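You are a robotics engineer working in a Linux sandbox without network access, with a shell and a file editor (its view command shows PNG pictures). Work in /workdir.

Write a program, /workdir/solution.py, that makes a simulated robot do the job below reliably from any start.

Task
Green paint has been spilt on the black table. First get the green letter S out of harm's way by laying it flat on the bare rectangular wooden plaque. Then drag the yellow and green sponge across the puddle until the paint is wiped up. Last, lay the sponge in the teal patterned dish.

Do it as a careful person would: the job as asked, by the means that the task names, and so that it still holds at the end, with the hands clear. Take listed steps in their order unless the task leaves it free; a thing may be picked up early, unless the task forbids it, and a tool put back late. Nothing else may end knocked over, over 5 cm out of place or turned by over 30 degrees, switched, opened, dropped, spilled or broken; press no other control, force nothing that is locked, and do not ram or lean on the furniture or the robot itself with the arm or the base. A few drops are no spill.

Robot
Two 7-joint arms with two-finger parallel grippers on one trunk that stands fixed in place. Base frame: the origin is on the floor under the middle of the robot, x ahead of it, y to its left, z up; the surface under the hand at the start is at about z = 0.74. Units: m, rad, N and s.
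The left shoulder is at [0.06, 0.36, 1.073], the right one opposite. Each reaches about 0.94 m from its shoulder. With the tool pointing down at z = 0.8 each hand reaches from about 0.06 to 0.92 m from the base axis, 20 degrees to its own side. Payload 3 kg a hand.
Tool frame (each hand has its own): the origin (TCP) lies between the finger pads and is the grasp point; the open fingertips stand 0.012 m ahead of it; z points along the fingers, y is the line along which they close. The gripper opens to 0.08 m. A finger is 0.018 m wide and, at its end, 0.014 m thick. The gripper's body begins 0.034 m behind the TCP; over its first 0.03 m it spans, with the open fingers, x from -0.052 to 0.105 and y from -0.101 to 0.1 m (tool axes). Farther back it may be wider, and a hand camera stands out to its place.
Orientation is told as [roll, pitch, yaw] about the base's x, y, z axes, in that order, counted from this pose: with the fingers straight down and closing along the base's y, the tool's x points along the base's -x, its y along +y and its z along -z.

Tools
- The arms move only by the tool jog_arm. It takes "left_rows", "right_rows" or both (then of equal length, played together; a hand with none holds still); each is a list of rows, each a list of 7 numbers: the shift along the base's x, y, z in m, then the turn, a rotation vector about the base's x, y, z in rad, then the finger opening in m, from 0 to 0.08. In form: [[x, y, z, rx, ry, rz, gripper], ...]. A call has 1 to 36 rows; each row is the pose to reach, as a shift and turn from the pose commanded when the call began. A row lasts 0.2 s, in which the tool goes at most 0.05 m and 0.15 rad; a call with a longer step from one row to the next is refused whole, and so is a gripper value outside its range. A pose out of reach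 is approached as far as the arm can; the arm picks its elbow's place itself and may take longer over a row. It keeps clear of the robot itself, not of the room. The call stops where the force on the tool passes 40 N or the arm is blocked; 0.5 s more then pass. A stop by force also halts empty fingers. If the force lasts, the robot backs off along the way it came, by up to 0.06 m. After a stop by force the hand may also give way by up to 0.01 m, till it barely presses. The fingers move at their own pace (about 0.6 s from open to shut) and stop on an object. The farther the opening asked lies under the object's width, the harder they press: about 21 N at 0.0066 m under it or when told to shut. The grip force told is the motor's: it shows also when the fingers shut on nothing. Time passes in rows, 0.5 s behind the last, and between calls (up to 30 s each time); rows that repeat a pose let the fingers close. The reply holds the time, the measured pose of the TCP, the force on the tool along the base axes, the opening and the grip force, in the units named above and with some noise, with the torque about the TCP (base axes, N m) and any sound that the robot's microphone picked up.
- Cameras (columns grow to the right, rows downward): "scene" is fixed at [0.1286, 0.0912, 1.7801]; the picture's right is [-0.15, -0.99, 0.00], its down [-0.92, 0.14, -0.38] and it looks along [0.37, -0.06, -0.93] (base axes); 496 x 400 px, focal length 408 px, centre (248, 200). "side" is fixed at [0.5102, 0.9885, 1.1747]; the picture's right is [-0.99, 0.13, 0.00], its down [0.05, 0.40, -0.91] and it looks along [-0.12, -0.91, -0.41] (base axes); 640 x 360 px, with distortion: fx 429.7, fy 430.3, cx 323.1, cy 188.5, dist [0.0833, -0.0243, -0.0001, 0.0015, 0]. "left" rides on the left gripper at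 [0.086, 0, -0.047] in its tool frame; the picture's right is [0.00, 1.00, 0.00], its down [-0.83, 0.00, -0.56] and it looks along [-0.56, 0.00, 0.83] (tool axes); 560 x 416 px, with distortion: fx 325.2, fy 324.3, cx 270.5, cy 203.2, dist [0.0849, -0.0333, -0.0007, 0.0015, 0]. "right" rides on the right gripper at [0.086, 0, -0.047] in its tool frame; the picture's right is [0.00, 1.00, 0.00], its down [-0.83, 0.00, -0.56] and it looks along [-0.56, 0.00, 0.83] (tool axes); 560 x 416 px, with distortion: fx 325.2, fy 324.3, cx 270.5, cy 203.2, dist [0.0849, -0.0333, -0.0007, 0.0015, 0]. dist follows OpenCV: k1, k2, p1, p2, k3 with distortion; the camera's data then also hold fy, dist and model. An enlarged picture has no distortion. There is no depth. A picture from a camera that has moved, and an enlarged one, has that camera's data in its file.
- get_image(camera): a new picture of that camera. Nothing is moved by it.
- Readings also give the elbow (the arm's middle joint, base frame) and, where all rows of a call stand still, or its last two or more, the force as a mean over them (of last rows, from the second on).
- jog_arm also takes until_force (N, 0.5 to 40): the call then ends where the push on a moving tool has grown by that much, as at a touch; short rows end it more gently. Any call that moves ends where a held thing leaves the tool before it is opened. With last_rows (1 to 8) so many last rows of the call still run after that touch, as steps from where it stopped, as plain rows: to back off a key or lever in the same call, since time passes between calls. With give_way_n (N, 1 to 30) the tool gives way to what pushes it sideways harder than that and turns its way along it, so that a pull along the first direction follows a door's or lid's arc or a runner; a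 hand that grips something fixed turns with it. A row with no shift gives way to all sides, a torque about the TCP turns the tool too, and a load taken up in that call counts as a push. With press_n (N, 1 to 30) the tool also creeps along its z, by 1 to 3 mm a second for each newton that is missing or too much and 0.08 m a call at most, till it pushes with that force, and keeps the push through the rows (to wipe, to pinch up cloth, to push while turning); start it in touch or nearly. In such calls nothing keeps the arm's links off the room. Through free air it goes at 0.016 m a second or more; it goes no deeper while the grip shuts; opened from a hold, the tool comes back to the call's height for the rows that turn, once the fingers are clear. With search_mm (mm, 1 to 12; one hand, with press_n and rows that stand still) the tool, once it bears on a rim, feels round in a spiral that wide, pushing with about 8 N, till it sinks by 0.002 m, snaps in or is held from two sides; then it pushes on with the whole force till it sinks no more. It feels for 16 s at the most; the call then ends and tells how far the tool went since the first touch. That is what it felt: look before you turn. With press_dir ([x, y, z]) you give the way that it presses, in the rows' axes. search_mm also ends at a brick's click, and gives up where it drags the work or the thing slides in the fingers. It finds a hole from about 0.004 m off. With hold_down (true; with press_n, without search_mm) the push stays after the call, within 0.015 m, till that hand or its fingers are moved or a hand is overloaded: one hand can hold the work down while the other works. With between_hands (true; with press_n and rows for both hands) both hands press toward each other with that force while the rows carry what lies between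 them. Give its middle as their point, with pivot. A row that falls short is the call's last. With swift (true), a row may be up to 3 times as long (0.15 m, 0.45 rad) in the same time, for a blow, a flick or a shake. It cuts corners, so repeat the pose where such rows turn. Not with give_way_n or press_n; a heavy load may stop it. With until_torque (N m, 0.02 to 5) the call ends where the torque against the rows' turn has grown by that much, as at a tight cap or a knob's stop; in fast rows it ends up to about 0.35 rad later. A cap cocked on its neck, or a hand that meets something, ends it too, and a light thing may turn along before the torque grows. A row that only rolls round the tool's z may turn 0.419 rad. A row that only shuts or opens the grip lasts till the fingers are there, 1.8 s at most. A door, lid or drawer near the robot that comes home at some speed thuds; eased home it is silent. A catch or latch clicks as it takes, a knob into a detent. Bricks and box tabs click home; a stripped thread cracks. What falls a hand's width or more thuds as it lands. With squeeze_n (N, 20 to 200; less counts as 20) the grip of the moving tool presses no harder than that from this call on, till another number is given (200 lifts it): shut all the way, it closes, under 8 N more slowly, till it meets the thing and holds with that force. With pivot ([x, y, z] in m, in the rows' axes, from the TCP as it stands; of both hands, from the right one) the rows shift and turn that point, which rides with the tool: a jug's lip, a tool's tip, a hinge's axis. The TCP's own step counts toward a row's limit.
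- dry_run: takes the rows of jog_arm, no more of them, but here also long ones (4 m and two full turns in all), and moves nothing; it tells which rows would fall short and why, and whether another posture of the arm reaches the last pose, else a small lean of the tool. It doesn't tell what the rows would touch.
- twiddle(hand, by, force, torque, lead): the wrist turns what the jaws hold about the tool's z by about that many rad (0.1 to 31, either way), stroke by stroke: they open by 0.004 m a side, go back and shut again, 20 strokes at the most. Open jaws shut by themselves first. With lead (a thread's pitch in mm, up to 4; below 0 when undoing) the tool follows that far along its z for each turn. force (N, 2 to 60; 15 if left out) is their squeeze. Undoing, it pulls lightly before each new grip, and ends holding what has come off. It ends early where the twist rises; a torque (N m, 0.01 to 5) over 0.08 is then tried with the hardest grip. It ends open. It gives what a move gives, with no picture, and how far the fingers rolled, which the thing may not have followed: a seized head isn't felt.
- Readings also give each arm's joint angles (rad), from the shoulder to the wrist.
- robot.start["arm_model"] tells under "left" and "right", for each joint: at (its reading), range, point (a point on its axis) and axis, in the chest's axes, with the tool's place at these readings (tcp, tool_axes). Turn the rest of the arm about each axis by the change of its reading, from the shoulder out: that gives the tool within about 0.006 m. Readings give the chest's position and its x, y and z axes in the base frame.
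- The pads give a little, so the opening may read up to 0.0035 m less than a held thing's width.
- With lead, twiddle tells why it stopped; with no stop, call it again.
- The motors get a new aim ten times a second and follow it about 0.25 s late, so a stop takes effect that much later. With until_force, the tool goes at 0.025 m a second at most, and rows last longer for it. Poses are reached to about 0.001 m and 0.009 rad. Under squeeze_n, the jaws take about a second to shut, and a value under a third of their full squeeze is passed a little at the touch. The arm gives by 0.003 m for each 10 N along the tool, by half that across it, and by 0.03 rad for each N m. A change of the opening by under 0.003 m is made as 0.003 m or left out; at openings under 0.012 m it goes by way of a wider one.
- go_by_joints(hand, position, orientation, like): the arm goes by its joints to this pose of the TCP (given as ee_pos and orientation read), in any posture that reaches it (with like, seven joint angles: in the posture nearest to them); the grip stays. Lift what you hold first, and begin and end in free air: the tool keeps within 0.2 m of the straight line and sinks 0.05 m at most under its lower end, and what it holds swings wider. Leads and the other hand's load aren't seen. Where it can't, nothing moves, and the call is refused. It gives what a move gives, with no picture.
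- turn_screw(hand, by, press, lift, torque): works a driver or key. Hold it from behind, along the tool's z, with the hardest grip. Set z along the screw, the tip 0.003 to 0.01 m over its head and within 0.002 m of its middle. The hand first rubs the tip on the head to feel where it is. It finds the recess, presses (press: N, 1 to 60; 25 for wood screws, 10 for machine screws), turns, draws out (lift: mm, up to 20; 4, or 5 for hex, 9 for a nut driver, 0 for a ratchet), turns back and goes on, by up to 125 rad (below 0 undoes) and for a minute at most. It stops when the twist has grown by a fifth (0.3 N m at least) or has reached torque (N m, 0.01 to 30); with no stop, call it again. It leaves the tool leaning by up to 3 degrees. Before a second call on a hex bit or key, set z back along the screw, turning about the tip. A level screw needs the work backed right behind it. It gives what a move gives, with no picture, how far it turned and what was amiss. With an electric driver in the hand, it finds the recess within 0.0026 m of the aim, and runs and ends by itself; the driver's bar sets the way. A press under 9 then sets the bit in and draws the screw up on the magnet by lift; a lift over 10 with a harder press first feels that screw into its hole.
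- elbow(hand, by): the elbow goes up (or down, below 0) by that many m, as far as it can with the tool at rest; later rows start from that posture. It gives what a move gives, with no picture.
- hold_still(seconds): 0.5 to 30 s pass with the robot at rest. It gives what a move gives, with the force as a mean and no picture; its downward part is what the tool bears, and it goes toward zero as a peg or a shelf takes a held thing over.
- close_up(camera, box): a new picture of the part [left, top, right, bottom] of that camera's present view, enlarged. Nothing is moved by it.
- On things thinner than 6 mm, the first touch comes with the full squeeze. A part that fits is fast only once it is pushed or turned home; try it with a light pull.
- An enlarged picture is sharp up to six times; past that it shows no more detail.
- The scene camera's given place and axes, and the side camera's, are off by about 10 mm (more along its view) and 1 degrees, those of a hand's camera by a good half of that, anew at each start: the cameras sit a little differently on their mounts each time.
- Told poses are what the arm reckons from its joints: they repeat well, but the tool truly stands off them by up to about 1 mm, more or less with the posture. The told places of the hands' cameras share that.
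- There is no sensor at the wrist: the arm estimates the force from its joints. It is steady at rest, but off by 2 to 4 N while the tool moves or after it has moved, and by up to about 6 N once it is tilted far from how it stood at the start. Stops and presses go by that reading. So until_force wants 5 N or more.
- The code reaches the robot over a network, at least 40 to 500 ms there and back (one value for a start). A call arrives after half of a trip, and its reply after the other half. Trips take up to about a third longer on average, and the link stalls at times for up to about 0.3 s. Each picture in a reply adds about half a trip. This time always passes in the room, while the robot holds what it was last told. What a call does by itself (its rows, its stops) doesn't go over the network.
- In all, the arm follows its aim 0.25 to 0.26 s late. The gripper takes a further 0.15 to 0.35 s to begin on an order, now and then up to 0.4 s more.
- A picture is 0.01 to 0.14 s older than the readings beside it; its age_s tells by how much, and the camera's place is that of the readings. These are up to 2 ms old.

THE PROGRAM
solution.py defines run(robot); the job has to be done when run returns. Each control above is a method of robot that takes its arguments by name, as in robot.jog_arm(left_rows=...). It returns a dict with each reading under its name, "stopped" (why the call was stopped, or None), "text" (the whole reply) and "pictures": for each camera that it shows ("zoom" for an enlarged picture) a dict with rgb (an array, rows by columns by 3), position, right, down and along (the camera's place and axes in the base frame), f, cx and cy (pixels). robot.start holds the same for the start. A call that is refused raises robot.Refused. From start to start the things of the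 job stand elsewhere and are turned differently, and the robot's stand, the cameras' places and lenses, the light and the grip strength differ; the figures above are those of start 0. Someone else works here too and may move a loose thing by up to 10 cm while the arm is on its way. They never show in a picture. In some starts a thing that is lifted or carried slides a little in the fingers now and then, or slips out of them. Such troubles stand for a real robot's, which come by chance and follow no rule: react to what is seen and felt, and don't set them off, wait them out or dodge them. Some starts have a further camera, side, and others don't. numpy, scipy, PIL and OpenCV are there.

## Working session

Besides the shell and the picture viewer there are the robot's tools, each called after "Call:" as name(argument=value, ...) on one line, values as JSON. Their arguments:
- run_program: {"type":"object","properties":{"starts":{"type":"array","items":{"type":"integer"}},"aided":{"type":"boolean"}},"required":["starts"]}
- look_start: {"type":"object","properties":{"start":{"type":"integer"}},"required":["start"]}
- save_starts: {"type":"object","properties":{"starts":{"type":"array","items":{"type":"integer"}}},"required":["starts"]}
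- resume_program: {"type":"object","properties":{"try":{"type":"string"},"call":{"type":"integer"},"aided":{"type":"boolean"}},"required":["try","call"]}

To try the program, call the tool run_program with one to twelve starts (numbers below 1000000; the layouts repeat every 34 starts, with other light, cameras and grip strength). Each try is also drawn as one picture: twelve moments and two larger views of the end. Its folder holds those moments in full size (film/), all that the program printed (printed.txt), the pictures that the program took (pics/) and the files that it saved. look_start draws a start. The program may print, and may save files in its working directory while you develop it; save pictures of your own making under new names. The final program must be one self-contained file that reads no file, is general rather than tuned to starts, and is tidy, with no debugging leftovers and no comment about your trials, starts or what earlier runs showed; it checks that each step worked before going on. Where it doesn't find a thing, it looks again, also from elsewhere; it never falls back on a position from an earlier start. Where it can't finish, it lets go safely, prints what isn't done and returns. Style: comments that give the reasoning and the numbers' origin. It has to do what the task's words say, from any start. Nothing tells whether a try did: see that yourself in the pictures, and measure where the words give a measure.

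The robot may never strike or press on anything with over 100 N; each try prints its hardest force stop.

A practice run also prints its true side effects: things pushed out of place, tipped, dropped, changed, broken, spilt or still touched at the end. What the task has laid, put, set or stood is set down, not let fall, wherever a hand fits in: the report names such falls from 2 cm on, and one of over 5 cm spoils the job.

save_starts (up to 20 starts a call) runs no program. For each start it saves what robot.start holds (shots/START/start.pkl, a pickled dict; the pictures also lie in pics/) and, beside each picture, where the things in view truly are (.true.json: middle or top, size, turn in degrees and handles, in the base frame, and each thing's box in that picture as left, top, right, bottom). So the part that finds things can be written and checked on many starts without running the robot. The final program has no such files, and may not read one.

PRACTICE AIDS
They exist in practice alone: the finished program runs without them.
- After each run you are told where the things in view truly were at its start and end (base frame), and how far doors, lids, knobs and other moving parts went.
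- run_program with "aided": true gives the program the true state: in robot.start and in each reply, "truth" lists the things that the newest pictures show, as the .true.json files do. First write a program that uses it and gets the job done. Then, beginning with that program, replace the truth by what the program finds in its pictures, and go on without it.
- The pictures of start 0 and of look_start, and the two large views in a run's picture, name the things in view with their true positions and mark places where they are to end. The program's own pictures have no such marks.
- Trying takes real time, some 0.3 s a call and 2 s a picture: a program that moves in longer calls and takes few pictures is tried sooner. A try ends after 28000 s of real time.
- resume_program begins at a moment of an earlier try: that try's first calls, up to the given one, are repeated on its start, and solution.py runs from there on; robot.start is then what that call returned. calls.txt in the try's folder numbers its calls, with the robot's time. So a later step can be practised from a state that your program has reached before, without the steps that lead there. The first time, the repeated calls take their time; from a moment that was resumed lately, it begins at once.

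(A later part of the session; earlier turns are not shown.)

View /workdir/dev/a.png

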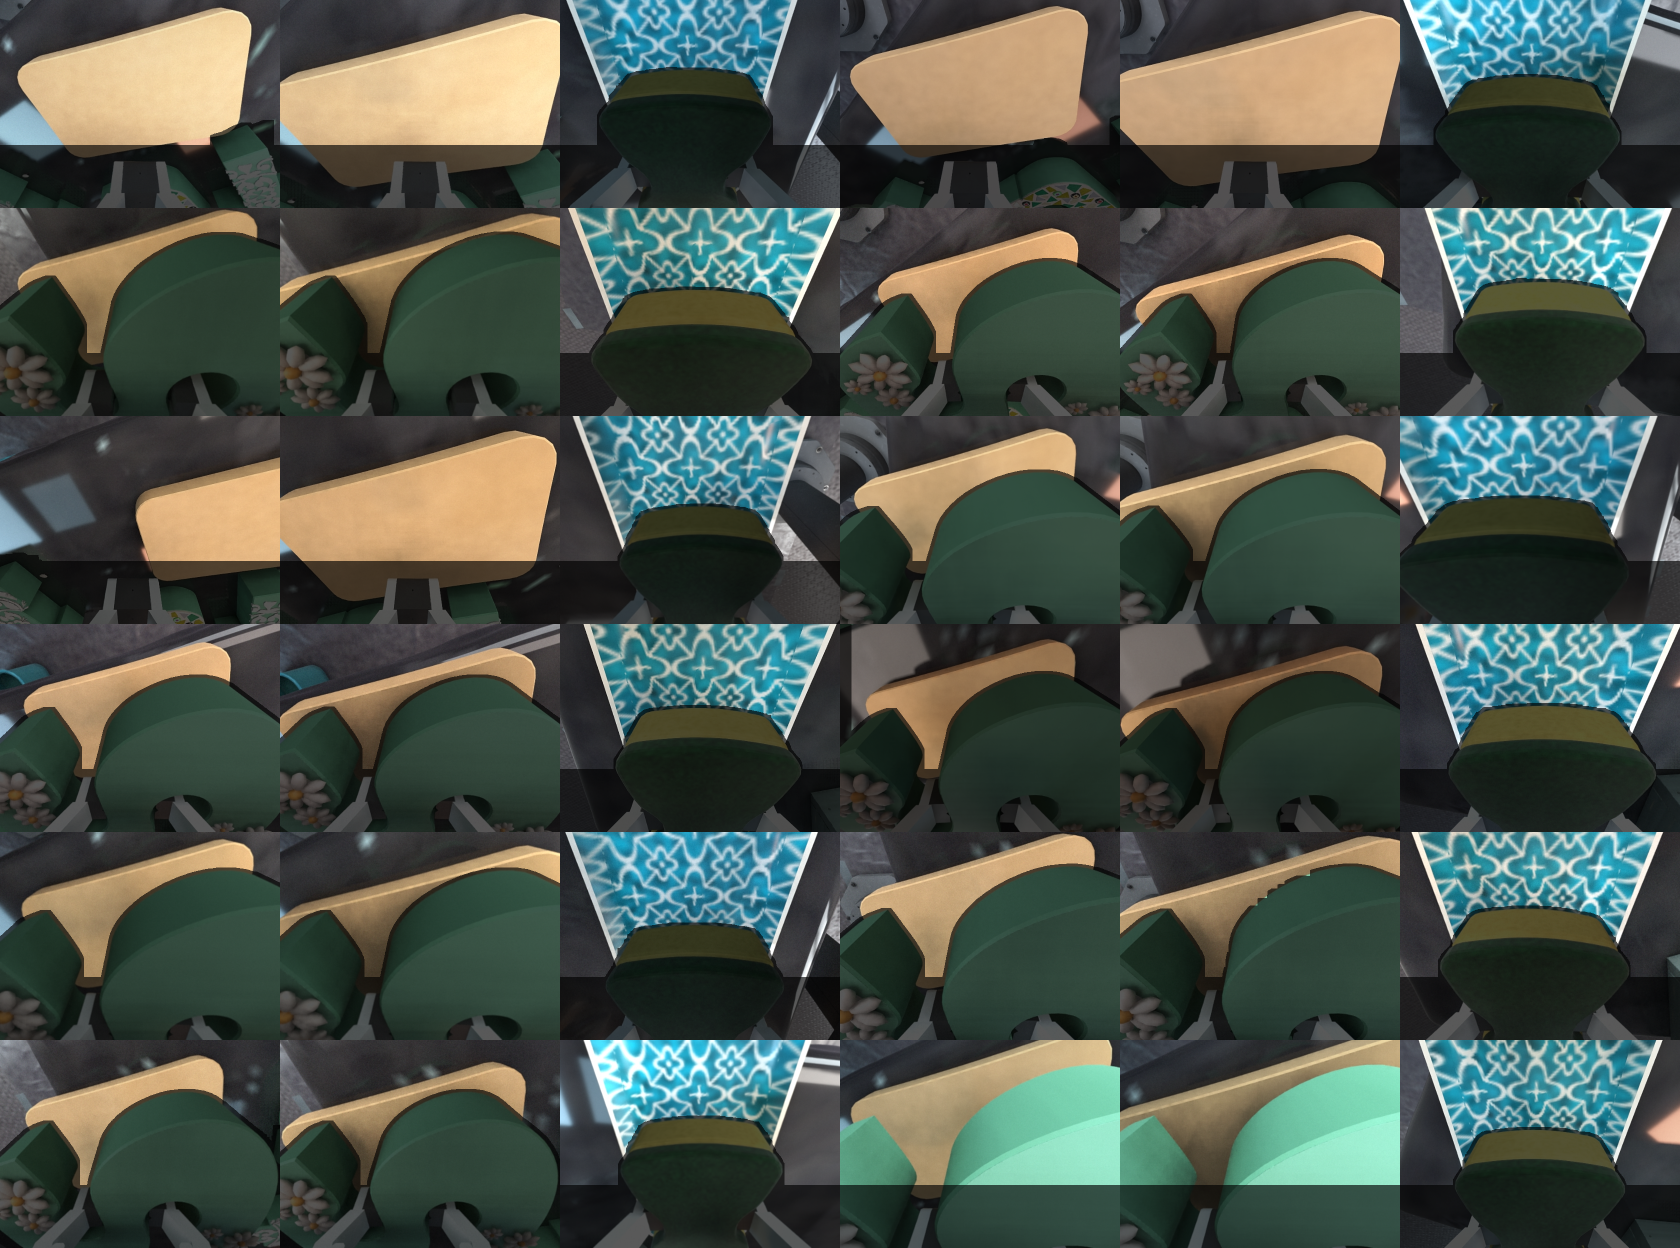

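```bash
cd /workdir/dev; ls -la; cat build.sh; cat p1_vision.py
```

```text
total 14888
drwxr-xr-x 2 agent agent    4096 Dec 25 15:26 .
drwxr-xr-x 7 agent agent    4096 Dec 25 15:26 ..
-rw-r--r-- 1 agent agent 2745841 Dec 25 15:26 a.png
-rw-r--r-- 1 agent agent  784562 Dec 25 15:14 b.png
-rw-r--r-- 1 agent agent    1146 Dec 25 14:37 base.py
-rwxr-xr-x 1 agent agent     310 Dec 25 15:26 build.sh
-rw-r--r-- 1 agent agent    2266 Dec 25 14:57 colstat.py
-rw-r--r-- 1 agent agent    1655 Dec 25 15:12 gather.py
-rw-r--r-- 1 agent agent     733 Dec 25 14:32 geo.py
-rw-r--r-- 1 agent agent    3058 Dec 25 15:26 hook.py
-rw-r--r-- 1 agent agent 4003146 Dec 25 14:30 m0.png
-rw-r--r-- 1 agent agent 4110426 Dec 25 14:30 m1.png
-rw-r--r-- 1 agent agent 3386377 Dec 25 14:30 m2.png
-rw-r--r-- 1 agent agent     788 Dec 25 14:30 montage.py
-rw-r--r-- 1 agent agent   20424 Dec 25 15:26 p1_vision.py
-rw-r--r-- 1 agent agent    4697 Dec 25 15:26 p2_maps.py
-rw-r--r-- 1 agent agent    6602 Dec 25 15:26 p3_hand.py
-rw-r--r-- 1 agent agent   19557 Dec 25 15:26 p4_job.py
-rw-r--r-- 1 agent agent   51280 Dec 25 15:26 prog.py
-rw-r--r-- 1 agent agent    1824 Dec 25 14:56 s0.npy
-rw-r--r-- 1 agent agent     710 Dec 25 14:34 showlog.py
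-rw-r--r-- 1 agent agent     928 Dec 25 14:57 spoly.py
-rw-r--r-- 1 agent agent    1752 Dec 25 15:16 t7.py
-rw-r--r-- 1 agent agent     861 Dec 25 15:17 t_dims.py
-rw-r--r-- 1 agent agent     700 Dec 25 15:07 t_grip.py
-rw-r--r-- 1 agent agent    1672 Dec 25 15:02 t_hand.py
-rw-r--r-- 1 agent agent    1165 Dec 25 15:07 t_hand2.py
-rw-r--r-- 1 agent agent    1351 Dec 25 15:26 t_held.py
-rw-r--r-- 1 agent agent     988 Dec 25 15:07 t_ov.py
-rw-r--r-- 1 agent agent     945 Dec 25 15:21 t_paint.py
-rw-r--r-- 1 agent agent    1221 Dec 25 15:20 t_rel.py
-rw-r--r-- 1 agent agent    1039 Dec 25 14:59 t_scene.py
-rw-r--r-- 1 agent agent    1569 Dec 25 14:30 truth.py
#!/bin/bash
# build.sh [dev]: assemble solution.py, with the logging hook if asked
cd /workdir/dev
cat p1_vision.py p2_maps.py p3_hand.py p4_job.py > prog.py
cp prog.py ../solution.py
[ "$1" = dev ] && cat hook.py >> ../solution.py
python -m py_compile ../solution.py && rm -rf ../__pycache__ && wc -l prog.py
"""Lay the letter S on the plaque, wipe up the paint, lay the sponge in the dish.

The left hand moves the letter and afterwards serves as an eye over the
puddle; the right hand works the sponge. Things are found by colour and
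outline, and measured by fitting that outline to the edges in the pictures.
Lengths are in m and angles in rad, in the base frame unless said otherwise.
"""
from collections import namedtuple

import cv2
import numpy as np
from scipy.optimize import least_squares
from scipy.spatial import cKDTree
from scipy.spatial.transform import Rotation

TABLE = 0.74                                # height of the table top
WORK_AREA = ((0.20, -0.72), (0.95, 0.66))   # corners of what the hands can reach of it


# ---------------------------------------------------------------- geometry

def about_z(angle):
    return Rotation.from_rotvec([0.0, 0.0, angle])


def wrap(angle, period=2 * np.pi):
    """The angle brought into -period/2 .. period/2."""
    return (angle + period / 2) % period - period / 2


def ramp(value, zero, one):
    """A soft threshold: 0 at `zero`, 1 at `one`, in either order."""
    return np.clip((value - zero) / (one - zero), 0.0, 1.0)


def at_height(xy, z):
    xy = np.asarray(xy, float)[..., :2]
    return np.concatenate([xy, np.full(xy.shape[:-1] + (1,), z)], axis=-1)


class Pose(namedtuple("Pose", "place turn")):
    """A frame: of a thing (origin in the middle of its underside), or of a
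    hand (the TCP, turned from the fingers-down pose as the readings are)."""

    @staticmethod
    def flat(xy, z, yaw):
        return Pose(at_height(xy, z), about_z(yaw))

    @property
    def yaw(self):
        x_axis = self.turn.apply([1.0, 0.0, 0.0])
        return np.arctan2(x_axis[1], x_axis[0])

    @property
    def tilt(self):
        return np.arccos(np.clip(self.turn.as_matrix()[2, 2], -1.0, 1.0))

    def to_base(self, points):
        return np.asarray(points) @ self.turn.as_matrix().T + self.place

    def from_base(self, points):
        return (np.asarray(points) - self.place) @ self.turn.as_matrix()

    def then(self, inner):
        """The frame `inner`, which is given in this frame, in the base frame."""
        return Pose(self.to_base(inner.place), self.turn * inner.turn)

    def inverse(self):
        return Pose(self.from_base(np.zeros(3)), self.turn.inv())

    def raised(self, by):
        return Pose(self.place + [0.0, 0.0, by], self.turn)

    def at(self, z):
        return Pose(at_height(self.place, z), self.turn)

    def agrees(self, other, shift, angle):
        return (np.linalg.norm(self.place - other.place) < shift
                and (self.turn * other.turn.inv()).magnitude() < angle)


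def grid(low, high, step):
    """Points of a regular grid; the first index runs along x, the second along y."""
    axes = [np.arange(a, b, step) for a, b in zip(low, high)]
    return np.stack(np.meshgrid(*axes, indexing="ij"), axis=-1)


# ------------------------------------------------------------------ things

def rounded_rectangle(length, width, radius):
    corners = []
    for k, (sx, sy) in enumerate([(1, 1), (-1, 1), (-1, -1), (1, -1)]):
        arc = (k + np.linspace(0, 1, 6)) * np.pi / 2
        middle = [sx * (length / 2 - radius), sy * (width / 2 - radius)]
        corners.append(middle + radius * np.stack([np.cos(arc), np.sin(arc)], axis=1))
    return np.concatenate(corners)


class Thing:
    """An upright prism: its outline (anticlockwise, long side along x), its
    height, and `colour`, which rates each pixel of a View from 0 to 1."""

    def __init__(self, name, outline, height, colour, body=None, walls=True, perches=()):
        self.name, self.outline, self.height, self.colour = name, outline, height, colour
        self.perches = perches       # heights over the table at which it may come to lie
        self.body = body or colour   # what counts as the thing right at its edge
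        self.walls = walls           # whether its walls show from above
        closed = np.vstack([outline, outline[:1]])
        run = np.r_[0, np.cumsum(np.linalg.norm(np.diff(closed, axis=0), axis=1))]
        stations = np.linspace(0, run[-1], 140, endpoint=False)
        self.rim = np.stack([np.interp(stations, run, closed[:, k]) for k in (0, 1)], axis=1)
        along = np.roll(self.rim, -1, axis=0) - np.roll(self.rim, 1, axis=0)
        self.along = at_height(along / np.linalg.norm(along, axis=1, keepdims=True), 0.0)
        self.outward = np.cross(self.along, [0.0, 0.0, 1.0])


# Colours are told by a View's `green` and `warm`. Measured under many lights
# they are about: table (0, 0), letter (0.28, -0.11), plaque (0.03, 0.55),
# sponge top (0.45, -0.08) and foam (0.3, 0.8), dish (0.17, -0.45), paint
# (0.17, 0.1), crate (0.09, -0.03). The ramps lie in the gaps between these.

def mint(v):
    return ramp(v.green, 0.11, 0.19) * ramp(v.warm, 0.08, 0.0) * ramp(v.warm, -0.42, -0.3)


def wood(v):
    return ramp(v.warm, 0.2, 0.36) * ramp(v.green, 0.2, 0.13) * ramp(v.green, -0.12, -0.06)


def sponge_colours(v):
    scourer = ramp(v.green, 0.18, 0.34) * ramp(v.green + 0.6 * v.warm, 0.24, 0.32)
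    foam = ramp(v.green, 0.1, 0.18) * ramp(v.warm, 0.3, 0.5)
    return np.maximum(scourer, foam)


def whole_sponge(v):
    """Takes in scourer paled by glare and, by closing gaps of 8 mm, its shaded wall."""
    rating = np.maximum(v.rated(sponge_colours), ramp(v.green, 0.08, 0.22) * ramp(v.bright / v.dark, 2.4, 1.8))
    size = int(0.008 * v.pixels_per_m) | 1
    return cv2.morphologyEx(rating, cv2.MORPH_CLOSE, np.ones((size, size), np.uint8))


def glaze(v):
    """The dish is teal with white lines, so teal is smeared over the lines."""
    teal = ramp(v.warm, -0.3, -0.55) * ramp(v.green, 0.05, 0.12) * ramp(v.bright / v.dark, 1.0, 1.4)
    return ramp(cv2.GaussianBlur(teal, (0, 0), 0.004 * v.pixels_per_m), 0.1, 0.35)


def glaze_or_rim(v):
    return np.maximum(ramp(v.bright / v.dark, 1.3, 3.0), ramp(v.warm, -0.3, -0.55) * ramp(v.green, 0.05, 0.12))


def paint(v):
    return (ramp(v.green, 0.05, 0.10) * ramp(v.green, 0.32, 0.24)
            * ramp(v.warm, -0.02, 0.03) * ramp(v.warm, 0.35, 0.25))


# The letter's outline in mm, traced from a picture taken from straight above.
S_OUTLINE = 0.001 * np.array([
    (71.8, 15.7), (68.6, 28.1), (64.4, 37.3), (60.0, 43.5), (53.6, 49.1), (46.6, 52.9), (31.8, 54.9),
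    (21.4, 53.7), (11.8, 50.5), (-0.8, 42.9), (-8.8, 32.9), (-12.0, 24.1), (-15.0, 0.7), (-17.6, -5.9),
    (-20.2, -9.1), (-25.2, -11.5), (-30.6, -11.3), (-36.0, -8.9), (-39.4, -5.1), (-41.2, -0.3),
    (-41.8, 4.5), (-40.6, 12.1), (-36.6, 17.3), (-31.2, 21.1), (-28.4, 26.7), (-28.2, 42.1),
    (-29.4, 56.7), (-38.2, 55.7), (-48.4, 52.9), (-55.8, 48.7), (-62.0, 42.9), (-66.6, 36.7),
    (-69.6, 29.7), (-72.2, 8.1), (-72.6, -8.5), (-71.2, -21.1), (-66.6, -34.5), (-59.2, -45.3),
    (-53.2, -49.3), (-46.6, -51.7), (-37.6, -52.9), (-28.4, -52.5), (-19.0, -50.7), (-10.4, -47.3),
    (-2.2, -41.3), (3.4, -32.9), (6.2, -23.9), (8.4, -1.9), (10.4, 3.7), (13.6, 7.9), (18.2, 10.9),
    (24.8, 12.1), (30.8, 10.9), (34.6, 7.5), (37.4, 2.1), (38.0, -3.9), (35.8, -11.3), (32.0, -15.9),
    (25.0, -22.3), (22.8, -28.3), (22.4, -37.9), (24.6, -55.1), (35.8, -56.7), (46.2, -53.9),
    (56.2, -46.7), (62.4, -37.9), (67.4, -25.9), (71.2, -10.9), (72.6, 2.9)])

DISH_FLOOR = 0.005   # over the table; the flat of it measures 0.175 x 0.069

PLAQUE = Thing("plaque", rounded_rectangle(0.170, 0.110, 0.014), 0.018, wood)
DISH = Thing("dish", rounded_rectangle(0.215, 0.109, 0.022), 0.020, glaze, glaze_or_rim, walls=False)
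# If they slip, these two may also land on another letter or on the dish's rim.
LETTER = Thing("letter S", S_OUTLINE, 0.0295, mint, perches=(PLAQUE.height, 0.031))
SPONGE = Thing("sponge", rounded_rectangle(0.093, 0.0635, 0.009), 0.033, sponge_colours, whole_sponge,
               perches=(DISH_FLOOR, DISH.height))


# ---------------------------------------------------------------- pictures

class View:
    """One picture with its camera. `mount` is the correction of the camera's
    told pose (turn, then shift, in its own axes), shared by all its pictures."""

    def __init__(self, picture, mount):
        self.picture, self.mount = picture, mount
        rgb = cv2.GaussianBlur(picture["rgb"].astype(np.float32), (0, 0), 0.8)
        self.size = np.array(rgb.shape[1::-1])
        # The dark, colourless pixels are table and floor: they give the white
        # balance, and the level that brightness is judged against.
        high, low = rgb.max(axis=2), rgb.min(axis=2)
        greenish = rgb[..., 1] - rgb.mean(axis=2) > 0.07 * (high + 12)
        dull = (high < np.percentile(high, 60)) & (high - low < 0.35 * high + 3) & ~greenish
        grey = np.median(rgb[dull], axis=0) + 1 if dull.any() else np.full(3, 50, np.float32)
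        red, green, blue = cv2.split(rgb * (grey.mean() / grey))
        self.dark = max(float(grey.mean()), 30.0)
        self.bright = (red + green + blue) / 3
        # The 12 grey levels keep the grain of dark pixels from passing as colour.
        self.green = (green - (red + blue) / 2) / (self.bright + 12)
        self.warm = (red - blue) / (self.bright + 12)
        self.pixels_per_m = picture["f"] * -picture["along"][2] / (picture["position"][2] - TABLE)
        self.usable = np.ones(rgb.shape[:2], np.float32)   # 0 where the view is blocked
        self._rated = {}

    def rated(self, colour):
        if colour not in self._rated:
            self._rated[colour] = colour(self).astype(np.float32)
        return self._rated[colour]

    def project(self, points, mount=None):
        """Pixels of base points; NaN behind the camera and far beside its view."""
        p = self.picture
        mount = self.mount if mount is None else mount
        local = (points - p["position"]) @ np.array([p["right"], p["down"], p["along"]]).T
        local = (local - mount[3:]) @ Rotation.from_rotvec(mount[:3]).as_matrix()
        depth = np.where(local[..., 2] > 0.01, local[..., 2], np.nan)
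        x, y = local[..., 0] / depth, local[..., 1] / depth
        k1, k2, p1, p2, k3 = p.get("dist", np.zeros(5))
        r2 = np.minimum(x * x + y * y, 1.5)   # the lens polynomial holds within the picture only
        gain = 1 + k1 * r2 + k2 * r2 ** 2 + k3 * r2 ** 3
        x, y = (x * gain + 2 * p1 * x * y + p2 * (r2 + 2 * x * x),
                y * gain + 2 * p2 * x * y + p1 * (r2 + 2 * y * y))
        return np.stack([p["f"] * x + p["cx"], p.get("fy", p["f"]) * y + p["cy"]], axis=-1)

    @staticmethod
    def sample(image, pixels):
        """The image at a 2-D array of pixels; 0 outside it."""
        pixels = np.clip(np.nan_to_num(pixels, nan=-9.0), -9, 9999).astype(np.float32)
        return cv2.remap(image, pixels[..., 0], pixels[..., 1], cv2.INTER_LINEAR)

    def silhouette(self, thing, pose):
        """1 where the thing at this pose covers the picture."""
        mask = np.zeros(self.usable.shape, np.uint8)
        top, foot = (self.project(pose.to_base(at_height(thing.outline, z))) for z in (thing.height, 0.0))
        faces = [top]
        if thing.walls:
            faces += list(np.stack([top, np.roll(top, 1, 0), np.roll(foot, 1, 0), foot], axis=1))
        for face in faces:
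            if np.isfinite(face).all():
                cv2.fillPoly(mask, [np.round(face * 16).astype(np.int32)], 1, shift=4)
        return mask.astype(np.float32)

    def block(self, mask, margin=5):
        self.usable[cv2.dilate(mask.astype(np.uint8), np.ones((2 * margin + 1,) * 2, np.uint8)) > 0] = 0


def top_view(views, colour, points):
    """The mean rating of a grid of points in the views, and how many views show each."""
    total, count = np.zeros((2,) + points.shape[:2], np.float32)
    for view in views:
        pixels = view.project(points)
        seen = view.sample(view.usable, pixels) > 0.99
        total += seen * view.sample(view.rated(colour), pixels)
        count += seen
    return total / np.maximum(count, 1), count


def search(thing, views, base=TABLE, area=WORK_AREA):
    """Rough poses of a thing that lies flat on `base`, the likeliest first.

    Its outline is slid and turned over a top view. It scores for its colour
    inside and for other colours in a band around; unseen parts count nothing."""
    step, half = 0.003, 44   # a template 0.27 m across holds the largest thing
    points = at_height(grid(*area, step), base + thing.height)
    rating, count = top_view(views, thing.colour, points)
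    evidence = np.where(count > 0, rating - 0.5, 0).astype(np.float32)
    yaws = np.radians(np.arange(0, 360 if thing is LETTER else 180, 7.5))
    scores = []
    for yaw in yaws:
        corners = about_z(yaw).apply(at_height(thing.outline, 0.0))[:, 1::-1] / step + half
        inside = np.zeros((2 * half + 1,) * 2, np.uint8)
        cv2.fillPoly(inside, [np.round(corners * 16).astype(np.int32)], 1, shift=4)
        band = cv2.dilate(inside, cv2.getStructuringElement(cv2.MORPH_ELLIPSE, (11, 11))) - inside
        template = (inside / inside.sum() - band / band.sum()).astype(np.float32)
        scores.append(cv2.filter2D(evidence, -1, template, borderType=cv2.BORDER_CONSTANT))
    best, best_yaw = np.max(scores, axis=0), np.argmax(scores, axis=0)
    poses = []
    while best.max() > 0.2 and len(poses) < 3:
        i, j = np.unravel_index(best.argmax(), best.shape)
        poses.append(Pose.flat(points[i, j], base, yaws[best_yaw[i, j]]))
        best[np.linalg.norm(points - points[i, j], axis=-1) < 0.04] = 0
    return poses


# Points of a thing's outline (own frame), the pixels where the picture has
# its edge, the edge's normals, and how many points should have shown an edge.
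Edges = namedtuple("Edges", "view points pixels normals expected")


def find_edges(thing, pose, view, reach):
    """Look for the thing's silhouette within `reach` of where the pose puts it."""
    eye = pose.from_base(view.picture["position"])
    top = at_height(thing.rim, thing.height)
    # Where a wall faces the camera, the silhouette runs along its foot.
    foot = thing.walls & (np.sum((eye - top) * thing.outward, axis=1) > 0)
    points = np.where(foot[:, None], at_height(thing.rim, 0.0), top)
    pixels = view.project(pose.to_base(points))
    along = view.project(pose.to_base(points + 0.001 * thing.along)) - pixels
    normals = along[:, ::-1] * [-1, 1] / np.linalg.norm(along, axis=1, keepdims=True)
    distance = np.linalg.norm(eye - [0.0, 0.0, thing.height])
    span = int(reach * view.picture["f"] / distance) + 4
    offsets = np.arange(-span, span + 1.0)
    lines = pixels[:, None] + offsets[None, :, None] * normals[:, None]
    usable = view.sample(view.usable, lines) > 0.99
    behind_itself = foot & (view.sample(view.silhouette(thing, pose), lines)[:, span + 3] > 0.1)
    expected = usable[:, span - 3:span + 4].all(axis=1) & ~behind_itself

    # An edge is where the thing's colour ends. Along the top the brightness
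    # counts too, since a shaded wall of the same colour may lie beyond.
    body, bright = view.sample(view.rated(thing.body), lines), view.sample(view.bright, lines)
    if thing is LETTER:
        lit = body * bright
        body = np.where(foot[:, None], body, lit / (np.percentile(lit[expected].max(axis=1), 70) + 1)
                        if expected.any() else body)
    drop = (body[:, :-4] - body[:, 4:]) * usable[:, :-4] * usable[:, 4:]
    rows = np.arange(len(points))
    peak = np.argmax(drop * (1 - 0.4 * (offsets[2:-2] / span) ** 2), axis=1)
    good = expected & (drop[rows, peak] > 0.3)
    # The colour rating is no linear measure, so the exact place is taken as
    # the centre of the change in the picture's own colours around there.
    rgb = view.sample(view.picture["rgb"], lines).astype(np.float32)
    change = np.sum(np.diff(rgb, axis=1) ** 2, axis=2)
    change *= np.abs(offsets[:-1] + 0.5 - offsets[peak + 2][:, None]) < 2.6
    shift = np.sum(change * (offsets[:-1] + 0.5), axis=1) / (change.sum(axis=1) + 1e-6)
    return Edges(view, points[good], (pixels + shift[:, None] * normals)[good], normals[good], expected.sum())


def misses(edges, pose, mount=None):
    """How many pixels the outline at this pose lies off each edge that was found."""
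    pixels = edges.view.project(pose.to_base(edges.points), mount)
    return np.nan_to_num(np.sum((pixels - edges.pixels) * edges.normals, axis=1), nan=50.0)


def adjust(pose, all_edges, free=False, mount=None):
    """The pose that fits the edges best: slid and turned on its base or, if
    `free`, also lifted and tipped. With `mount` the camera's mount is fitted
    along with it. Returns both."""
    def moved(q):
        return Pose(pose.place + q[:3] * [1, 1, free], Rotation.from_rotvec(q[3:6] * [free, free, 1]) * pose.turn)

    def residuals(q):
        own = None if mount is None else q[6:]
        # Weak pulls settle what the edges leave open: toward the given pose,
        # and toward the told mount (good to about 0.01 rad and 0.006 m).
        pulls = [q[:3] / 0.02, q[3:6] / 0.3] + ([] if own is None else [own[:3] / 0.006, own[3:] / 0.004])
        return np.concatenate([misses(e, moved(q), own) for e in all_edges] + pulls)

    start = np.r_[np.zeros(6), [] if mount is None else mount]
    q = least_squares(residuals, start, loss="soft_l1", x_scale=0.01, max_nfev=15).x
    return moved(q), (None if mount is None else q[6:])


# A measured pose. `support` is the share of the edges in view that were found
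# where they belong, `extent` the share of the whole outline that these make.
Fit = namedtuple("Fit", "pose support extent")


def judge(thing, pose, views):
    found = expected = 0
    for view in views:
        edges = find_edges(thing, pose, view, 0.003)
        found += np.sum(np.abs(misses(edges, pose)) < 1.2 + 0.0006 * view.pixels_per_m)
        expected += edges.expected
    return Fit(pose, found / max(expected, 1), found / len(thing.rim))


def fit(thing, pose, views, free=False, reaches=(0.012, 0.007, 0.004, 0.002)):
    for reach in reaches:
        pose, _ = adjust(pose, [find_edges(thing, pose, view, reach) for view in views], free)
    return judge(thing, pose, views)


def merit(found):
    return found.support * min(found.extent, 0.5)


def around(place, half):
    return place[:2] - half, place[:2] + half


def half_turned(pose):
    return Pose(pose.place, pose.turn * about_z(np.pi))


def detect(thing, views, area=WORK_AREA, base=TABLE, free=False):
    """The best fit of the thing in the views, or None."""
    guesses = search(thing, views, base, area)
    if thing is LETTER:   # an S turned half round looks almost the same
        guesses += [half_turned(guess) for guess in guesses[:1]]
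    reaches = (0.016, 0.012, 0.012, 0.007, 0.007, 0.004, 0.002) if free else (0.012, 0.007, 0.004, 0.002)
    return max((fit(thing, guess, views, free, reaches) for guess in guesses), key=merit, default=None)


def detect_anyhow(thing, views, area):
    """As detect, for a thing that may lie on top of something, or aslant."""
    bases = TABLE + np.array((0.0,) + thing.perches)
    found = max(filter(None, (detect(thing, views, area, base) for base in bases)), key=merit, default=None)
    if thing.perches and (found is None or found.support < 0.7):
        aslant = filter(None, (detect(thing, views, area, base, free=True) for base in bases))
        # Three more unknowns always fit a little better, so they have to earn their place.
        found = max(filter(None, [found, *aslant]), key=lambda f: merit(f) - 0.05 * (f.pose.tilt > 1e-6), default=None)
    return found


def calibrate(thing, pose, views):
    """Fit the thing's pose and the camera's mount together. Seen from different
    sides, an error of the mount shifts the thing different ways, which shows it."""
    mount, results = views[0].mount, []
    for guess in (pose, half_turned(pose)):
        mount[:] = 0
        singles = [fit(thing, guess, [view], reaches=(0.02, 0.012, 0.007, 0.004)).pose for view in views]
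        edges = [find_edges(thing, single, view, 0.003) for single, view in zip(singles, views)]
        for reach in (0.004, 0.002, 0.002):
            guess, mount[:] = adjust(guess, edges, mount=mount)
            edges = [find_edges(thing, guess, view, reach) for view in views]
        results.append((judge(thing, guess, views), mount.copy()))
    found, mount[:] = max(results, key=lambda result: result[0].support)
    return found
```

```bash
cd /workdir/dev; cat p2_maps.py p3_hand.py
```

```text
# -------------------------------------------------------------------- maps

CELL = 0.002   # grid step of the maps


def table_around(middle, half):
    return at_height(grid(middle[:2] - half, middle[:2] + half, CELL), TABLE)


def standing_points(views, middle):
    """Points of whatever stands on the table, from three views taken at one height.

    Laid onto the table's plane, the views differ by a mere shift, which grows
    with the height of what is seen. For each spot the shift is sought at which
    all three show the same pattern. Mirror images in the glossy top, and the
    floor, come out below the table and are dropped."""
    feet = table_around(middle, 0.45)
    eyes = [np.asarray(view.picture["position"], float) for view in views]
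    drop = eyes[0][2] - TABLE

    def mean(image):
        return cv2.blur(image, (7, 7))

    def shifted(image, by):
        matrix = np.float32([[1, 0, -by[1] / CELL], [0, 1, -by[0] / CELL]])
        return cv2.warpAffine(image, matrix, image.shape[::-1])

    layers = []   # of each view: its greys, their local mean, and 1 / their local spread
    for view in views:
        pixels = view.project(feet)
        grey = view.sample(cv2.GaussianBlur(np.log(view.bright + 12), (0, 0), 0.6), pixels)
        spread = np.sqrt(np.maximum(mean(grey * grey) - mean(grey) ** 2, 1e-6))
        # Grain and the table's own mottling have a spread of under 0.05.
        telling = (mean(view.sample(view.usable, pixels)) > 0.999) & (spread > 0.05)
        layers.append((grey, mean(grey), telling / spread))

    clouds = []
    for own, (grey, level, gain) in enumerate(layers):
        best, best_nearness = np.zeros((2,) + grey.shape, np.float32)
        # Nearness is 1 on the table; it runs from deep under it to 0.22 over it.
        for nearness in np.arange(0.4, drop / (drop - 0.22), 0.012):
            likeness = np.ones_like(grey)
            for other in {0, 1, 2} - {own}:
                grey2, level2, gain2 = (shifted(layer, (eyes[other] - eyes[own]) * (1 - nearness))
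                                        for layer in layers[other])
                likeness = np.minimum(likeness, (mean(grey * grey2) - level * level2) * gain * gain2)
            best_nearness[likeness > best] = nearness
            best = np.maximum(best, likeness)
        matched = best > 0.85
        points = eyes[own] + (feet[matched] - eyes[own]) / best_nearness[matched, None]
        clouds.append(points[points[:, 2] > TABLE + 0.012])

    # Chance matches are not found from every view, and lie in small scattered groups.
    points = clouds[0]
    for cloud in clouds[1:]:
        points = points[cKDTree(cloud).query(points)[0] < 0.004]
    points = np.unique(np.round(points / 0.003), axis=0) * 0.003
    return points[cKDTree(points).query_ball_point(points, 0.012, return_length=True) >= 16]


# The gripper as boxes that are open at the top, in the hand's frame: middle
# along x, half sizes along x and y, and the underside's height over the TCP.
# They are the bar that the fingers run on, its hub, and the camera's bracket.
BODY = [(0.0, 0.036, 0.102, 0.034), (0.0, 0.055, 0.055, 0.034), (-0.055, 0.055, 0.045, 0.034)]


def gap(points, pose, boxes, sweep=0.0):
    """How far the nearest point is from the boxes at this pose (below 0: inside),
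    if they also move by `sweep` each way along their y."""
    local, nearest = pose.from_base(points), 1.0
    for middle, half_x, half_y, underside in boxes:
        out = np.stack([np.abs(local[:, 0] - middle) - half_x, np.abs(local[:, 1]) - half_y - sweep,
                        underside - local[:, 2]])
        distance = np.linalg.norm(np.maximum(out, 0), axis=0) + np.minimum(out.max(axis=0), 0)
        nearest = distance.min(initial=nearest)
    return nearest


def painted(views, cells):
    """The cells that look like paint in at least two views, or in the only one.
    A lamp's reflection hides paint, and a thing's mimics it, from one side only."""
    votes = sum(top_view([view], paint, cells)[0] > 0.5 for view in views)
    return (votes >= min(2, len(views))).astype(np.uint8)


def puddle_in(views, cells):
    """The points of the largest patch of paint, or None. Its convex hull is
    taken, to fill in what glare hides."""
    patches = cv2.morphologyEx(painted(views, cells), cv2.MORPH_OPEN, np.ones((5, 5), np.uint8))
    outlines = cv2.findContours(patches, cv2.RETR_EXTERNAL, cv2.CHAIN_APPROX_SIMPLE)[0]
    largest = max(outlines, key=cv2.contourArea, default=None)
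    if largest is None or cv2.contourArea(largest) * CELL ** 2 < 0.03 ** 2:
        return None
    return cells[cv2.fillConvexPoly(np.zeros_like(patches), cv2.convexHull(largest), 1) > 0]


# ------------------------------------------------------------------- hands

class Setback(Exception):
    """Something did not go as planned; the step is looked at anew and retried."""


TRAVEL = TABLE + 0.23   # TCP height at which an empty hand clears the crate (0.18 high)


class Hand:
    """One arm with its gripper and camera."""

    def __init__(self, robot, side):
        self.robot, self.side = robot, side
        self.sign = 1 if side == "left" else -1
        self.shoulder = np.array(robot.start["arm_model"][side]["point"][0][:2])
        self.reading = robot.start
        self.aim = self.pose        # the commanded pose, which rows are counted from
        self.opening = 0.08         # the commanded opening
        self.mount = np.zeros(6)
        self.calibrated = False
        self.load = None            # the thing in the fingers,
        self.grip = None            # the hand's pose in that thing's frame,
        self.taken_at = None        # and its pose when it took the thing

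    @property
    def pose(self):
        return Pose(np.array(self.reading[self.side + "_ee_pos"], float),
                    Rotation.from_euler("xyz", self.reading[self.side + "_orientation"]))

    @property
    def width(self):
        return self.reading[self.side + "_gripper_width"]

    @property
    def holding(self):
        """The grip force also shows when the fingers are shut on nothing."""
        return self.reading[self.side + "_gripper_force"] > 3 and self.width > 0.012

    def bearing(self, place):
        x, y = place[:2] - self.shoulder
        return np.arctan2(y, x)

    def twist(self, pose):
        """The last joint's angle from the middle of its range (2.86 each way),
        which lies at a yaw 45 degrees inward of the arm's bearing."""
        return wrap(pose.yaw - self.bearing(pose.place) + self.sign * np.pi / 4)

    def line(self, start, goal, step):
        """Poses along a straight move that turns the way the wrist is free to."""
        yaws = [self.bearing(p.place) - self.sign * np.pi / 4 + self.twist(p) for p in (start, goal)]
        leans = [(about_z(-p.yaw) * p.turn).as_rotvec() for p in (start, goal)]
        turn = abs(yaws[1] - yaws[0]) + np.linalg.norm(leans[1] - leans[0])
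        # At 0.085 rad a row, the 36 rows of a call stay under half a turn.
        count = int(max(np.linalg.norm(goal.place - start.place) / step, turn / 0.085)) + 1
        return [Pose(start.place + s * (goal.place - start.place),
                     about_z(yaws[0] + s * (yaws[1] - yaws[0]))
                     * Rotation.from_rotvec(leans[0] + s * (leans[1] - leans[0])))
                for s in np.arange(1, count + 1) / count]

    def follow(self, poses, **options):
        """Go through the poses. Returns why the robot stopped short, or None."""
        for first in range(0, len(poses), 36):
            part = poses[first:first + 36]
            rows = [np.r_[p.place - self.aim.place, (p.turn * self.aim.turn.inv()).as_rotvec(), self.opening].tolist()
                    for p in part]
            self.reading = self.robot.jog_arm(**{self.side + "_rows": rows}, **options)
            # After a stop or a press the commanded pose isn't known, and the
            # measured one stands in for it. The next free move sets that right.
            stopped = self.reading["stopped"]
            exact = not stopped and self.pose.agrees(part[-1], 0.0016, 0.015)
            self.aim = part[-1] if exact else self.pose
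            if self.load and not self.holding:
                name, self.load = self.load.name, None
                raise Setback(f"the {name} slipped out of the fingers")
            if stopped:
                return stopped
        return None

    def move(self, *goals, step=0.04, **options):
        """Go through free air to each of the goals in turn."""
        starts = (self.aim,) + goals
        poses = [p for start, goal in zip(starts, goals) for p in self.line(start, goal, step)]
        stopped = self.follow(poses, **options)
        if stopped or not self.pose.agrees(goals[-1], 0.012, 0.06):
            raise Setback(f"the {self.side} hand fell short of its goal: {stopped or 'out of reach'}")

    def travel(self, goal):
        """Take the empty hand to the goal over the top of everything."""
        height = max(TRAVEL, goal.place[2])
        self.move(self.aim.at(max(TRAVEL, self.aim.place[2])), goal.at(height), goal)

    def park(self):
        """Off to its own side, where the arm is out of the scene camera's way."""
        self.travel(Pose.flat([0.45, 0.6 * self.sign], TABLE + 0.31, 0.0))

    def set_fingers(self, opening):
        self.opening = float(opening)
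        for _ in range(2):   # closing on a soft thing can end the call early
            if not self.follow([self.aim] * 3):
                break

    def feel(self, goal, force=6):
        """Go slowly toward the goal. Returns how far short of it a touch ended that."""
        self.follow(self.line(self.aim, goal, 0.003), until_force=force)
        return np.linalg.norm(self.pose.place - goal.place)

    def look(self):
        """A picture in which the fingers and the load are marked as blocking the view."""
        picture = self.robot.get_image(camera=self.side)["pictures"][self.side]
        view = View(picture, self.mount)
        rows, columns = np.indices(view.usable.shape)
        # The fingertips are 0.092 from the lens and come up to 0.33 focal lengths under its centre.
        low = rows > picture["cy"] + 0.28 * picture["f"]
        view.usable[low & (np.abs(columns - picture["cx"]) > (self.width / 2 - 0.012) / 0.092 * picture["f"])] = 0
        if self.load:
            coloured = (view.green > 0.12) & (view.warm > -0.3)
            coloured = cv2.morphologyEx(coloured.astype(np.uint8), cv2.MORPH_OPEN, np.ones((11, 11), np.uint8))
            view.block(np.maximum.accumulate(coloured | low, axis=0))
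        return view

    def vantage(self, place, height, turn):
        """A pose from which the camera has the place in the middle of its free
        view, 29 degrees off the vertical; `turn` is counted from the arm's bearing."""
        pose = Pose.flat(place, height, self.bearing(place) + turn)
        back = 0.55 * (height + 0.047 - place[2] - 0.02) - 0.086   # the lens is 0.086 back and 0.047 up
        return Pose(pose.to_base([-back, 0.0, 0.0]), pose.turn)

    def reaches(self, pose):
        """With the tool down the arm ends 0.806 from the shoulder's axis."""
        return np.linalg.norm(pose.place[:2] - self.shoulder) < 0.805 and abs(self.twist(pose)) < 2.5
```

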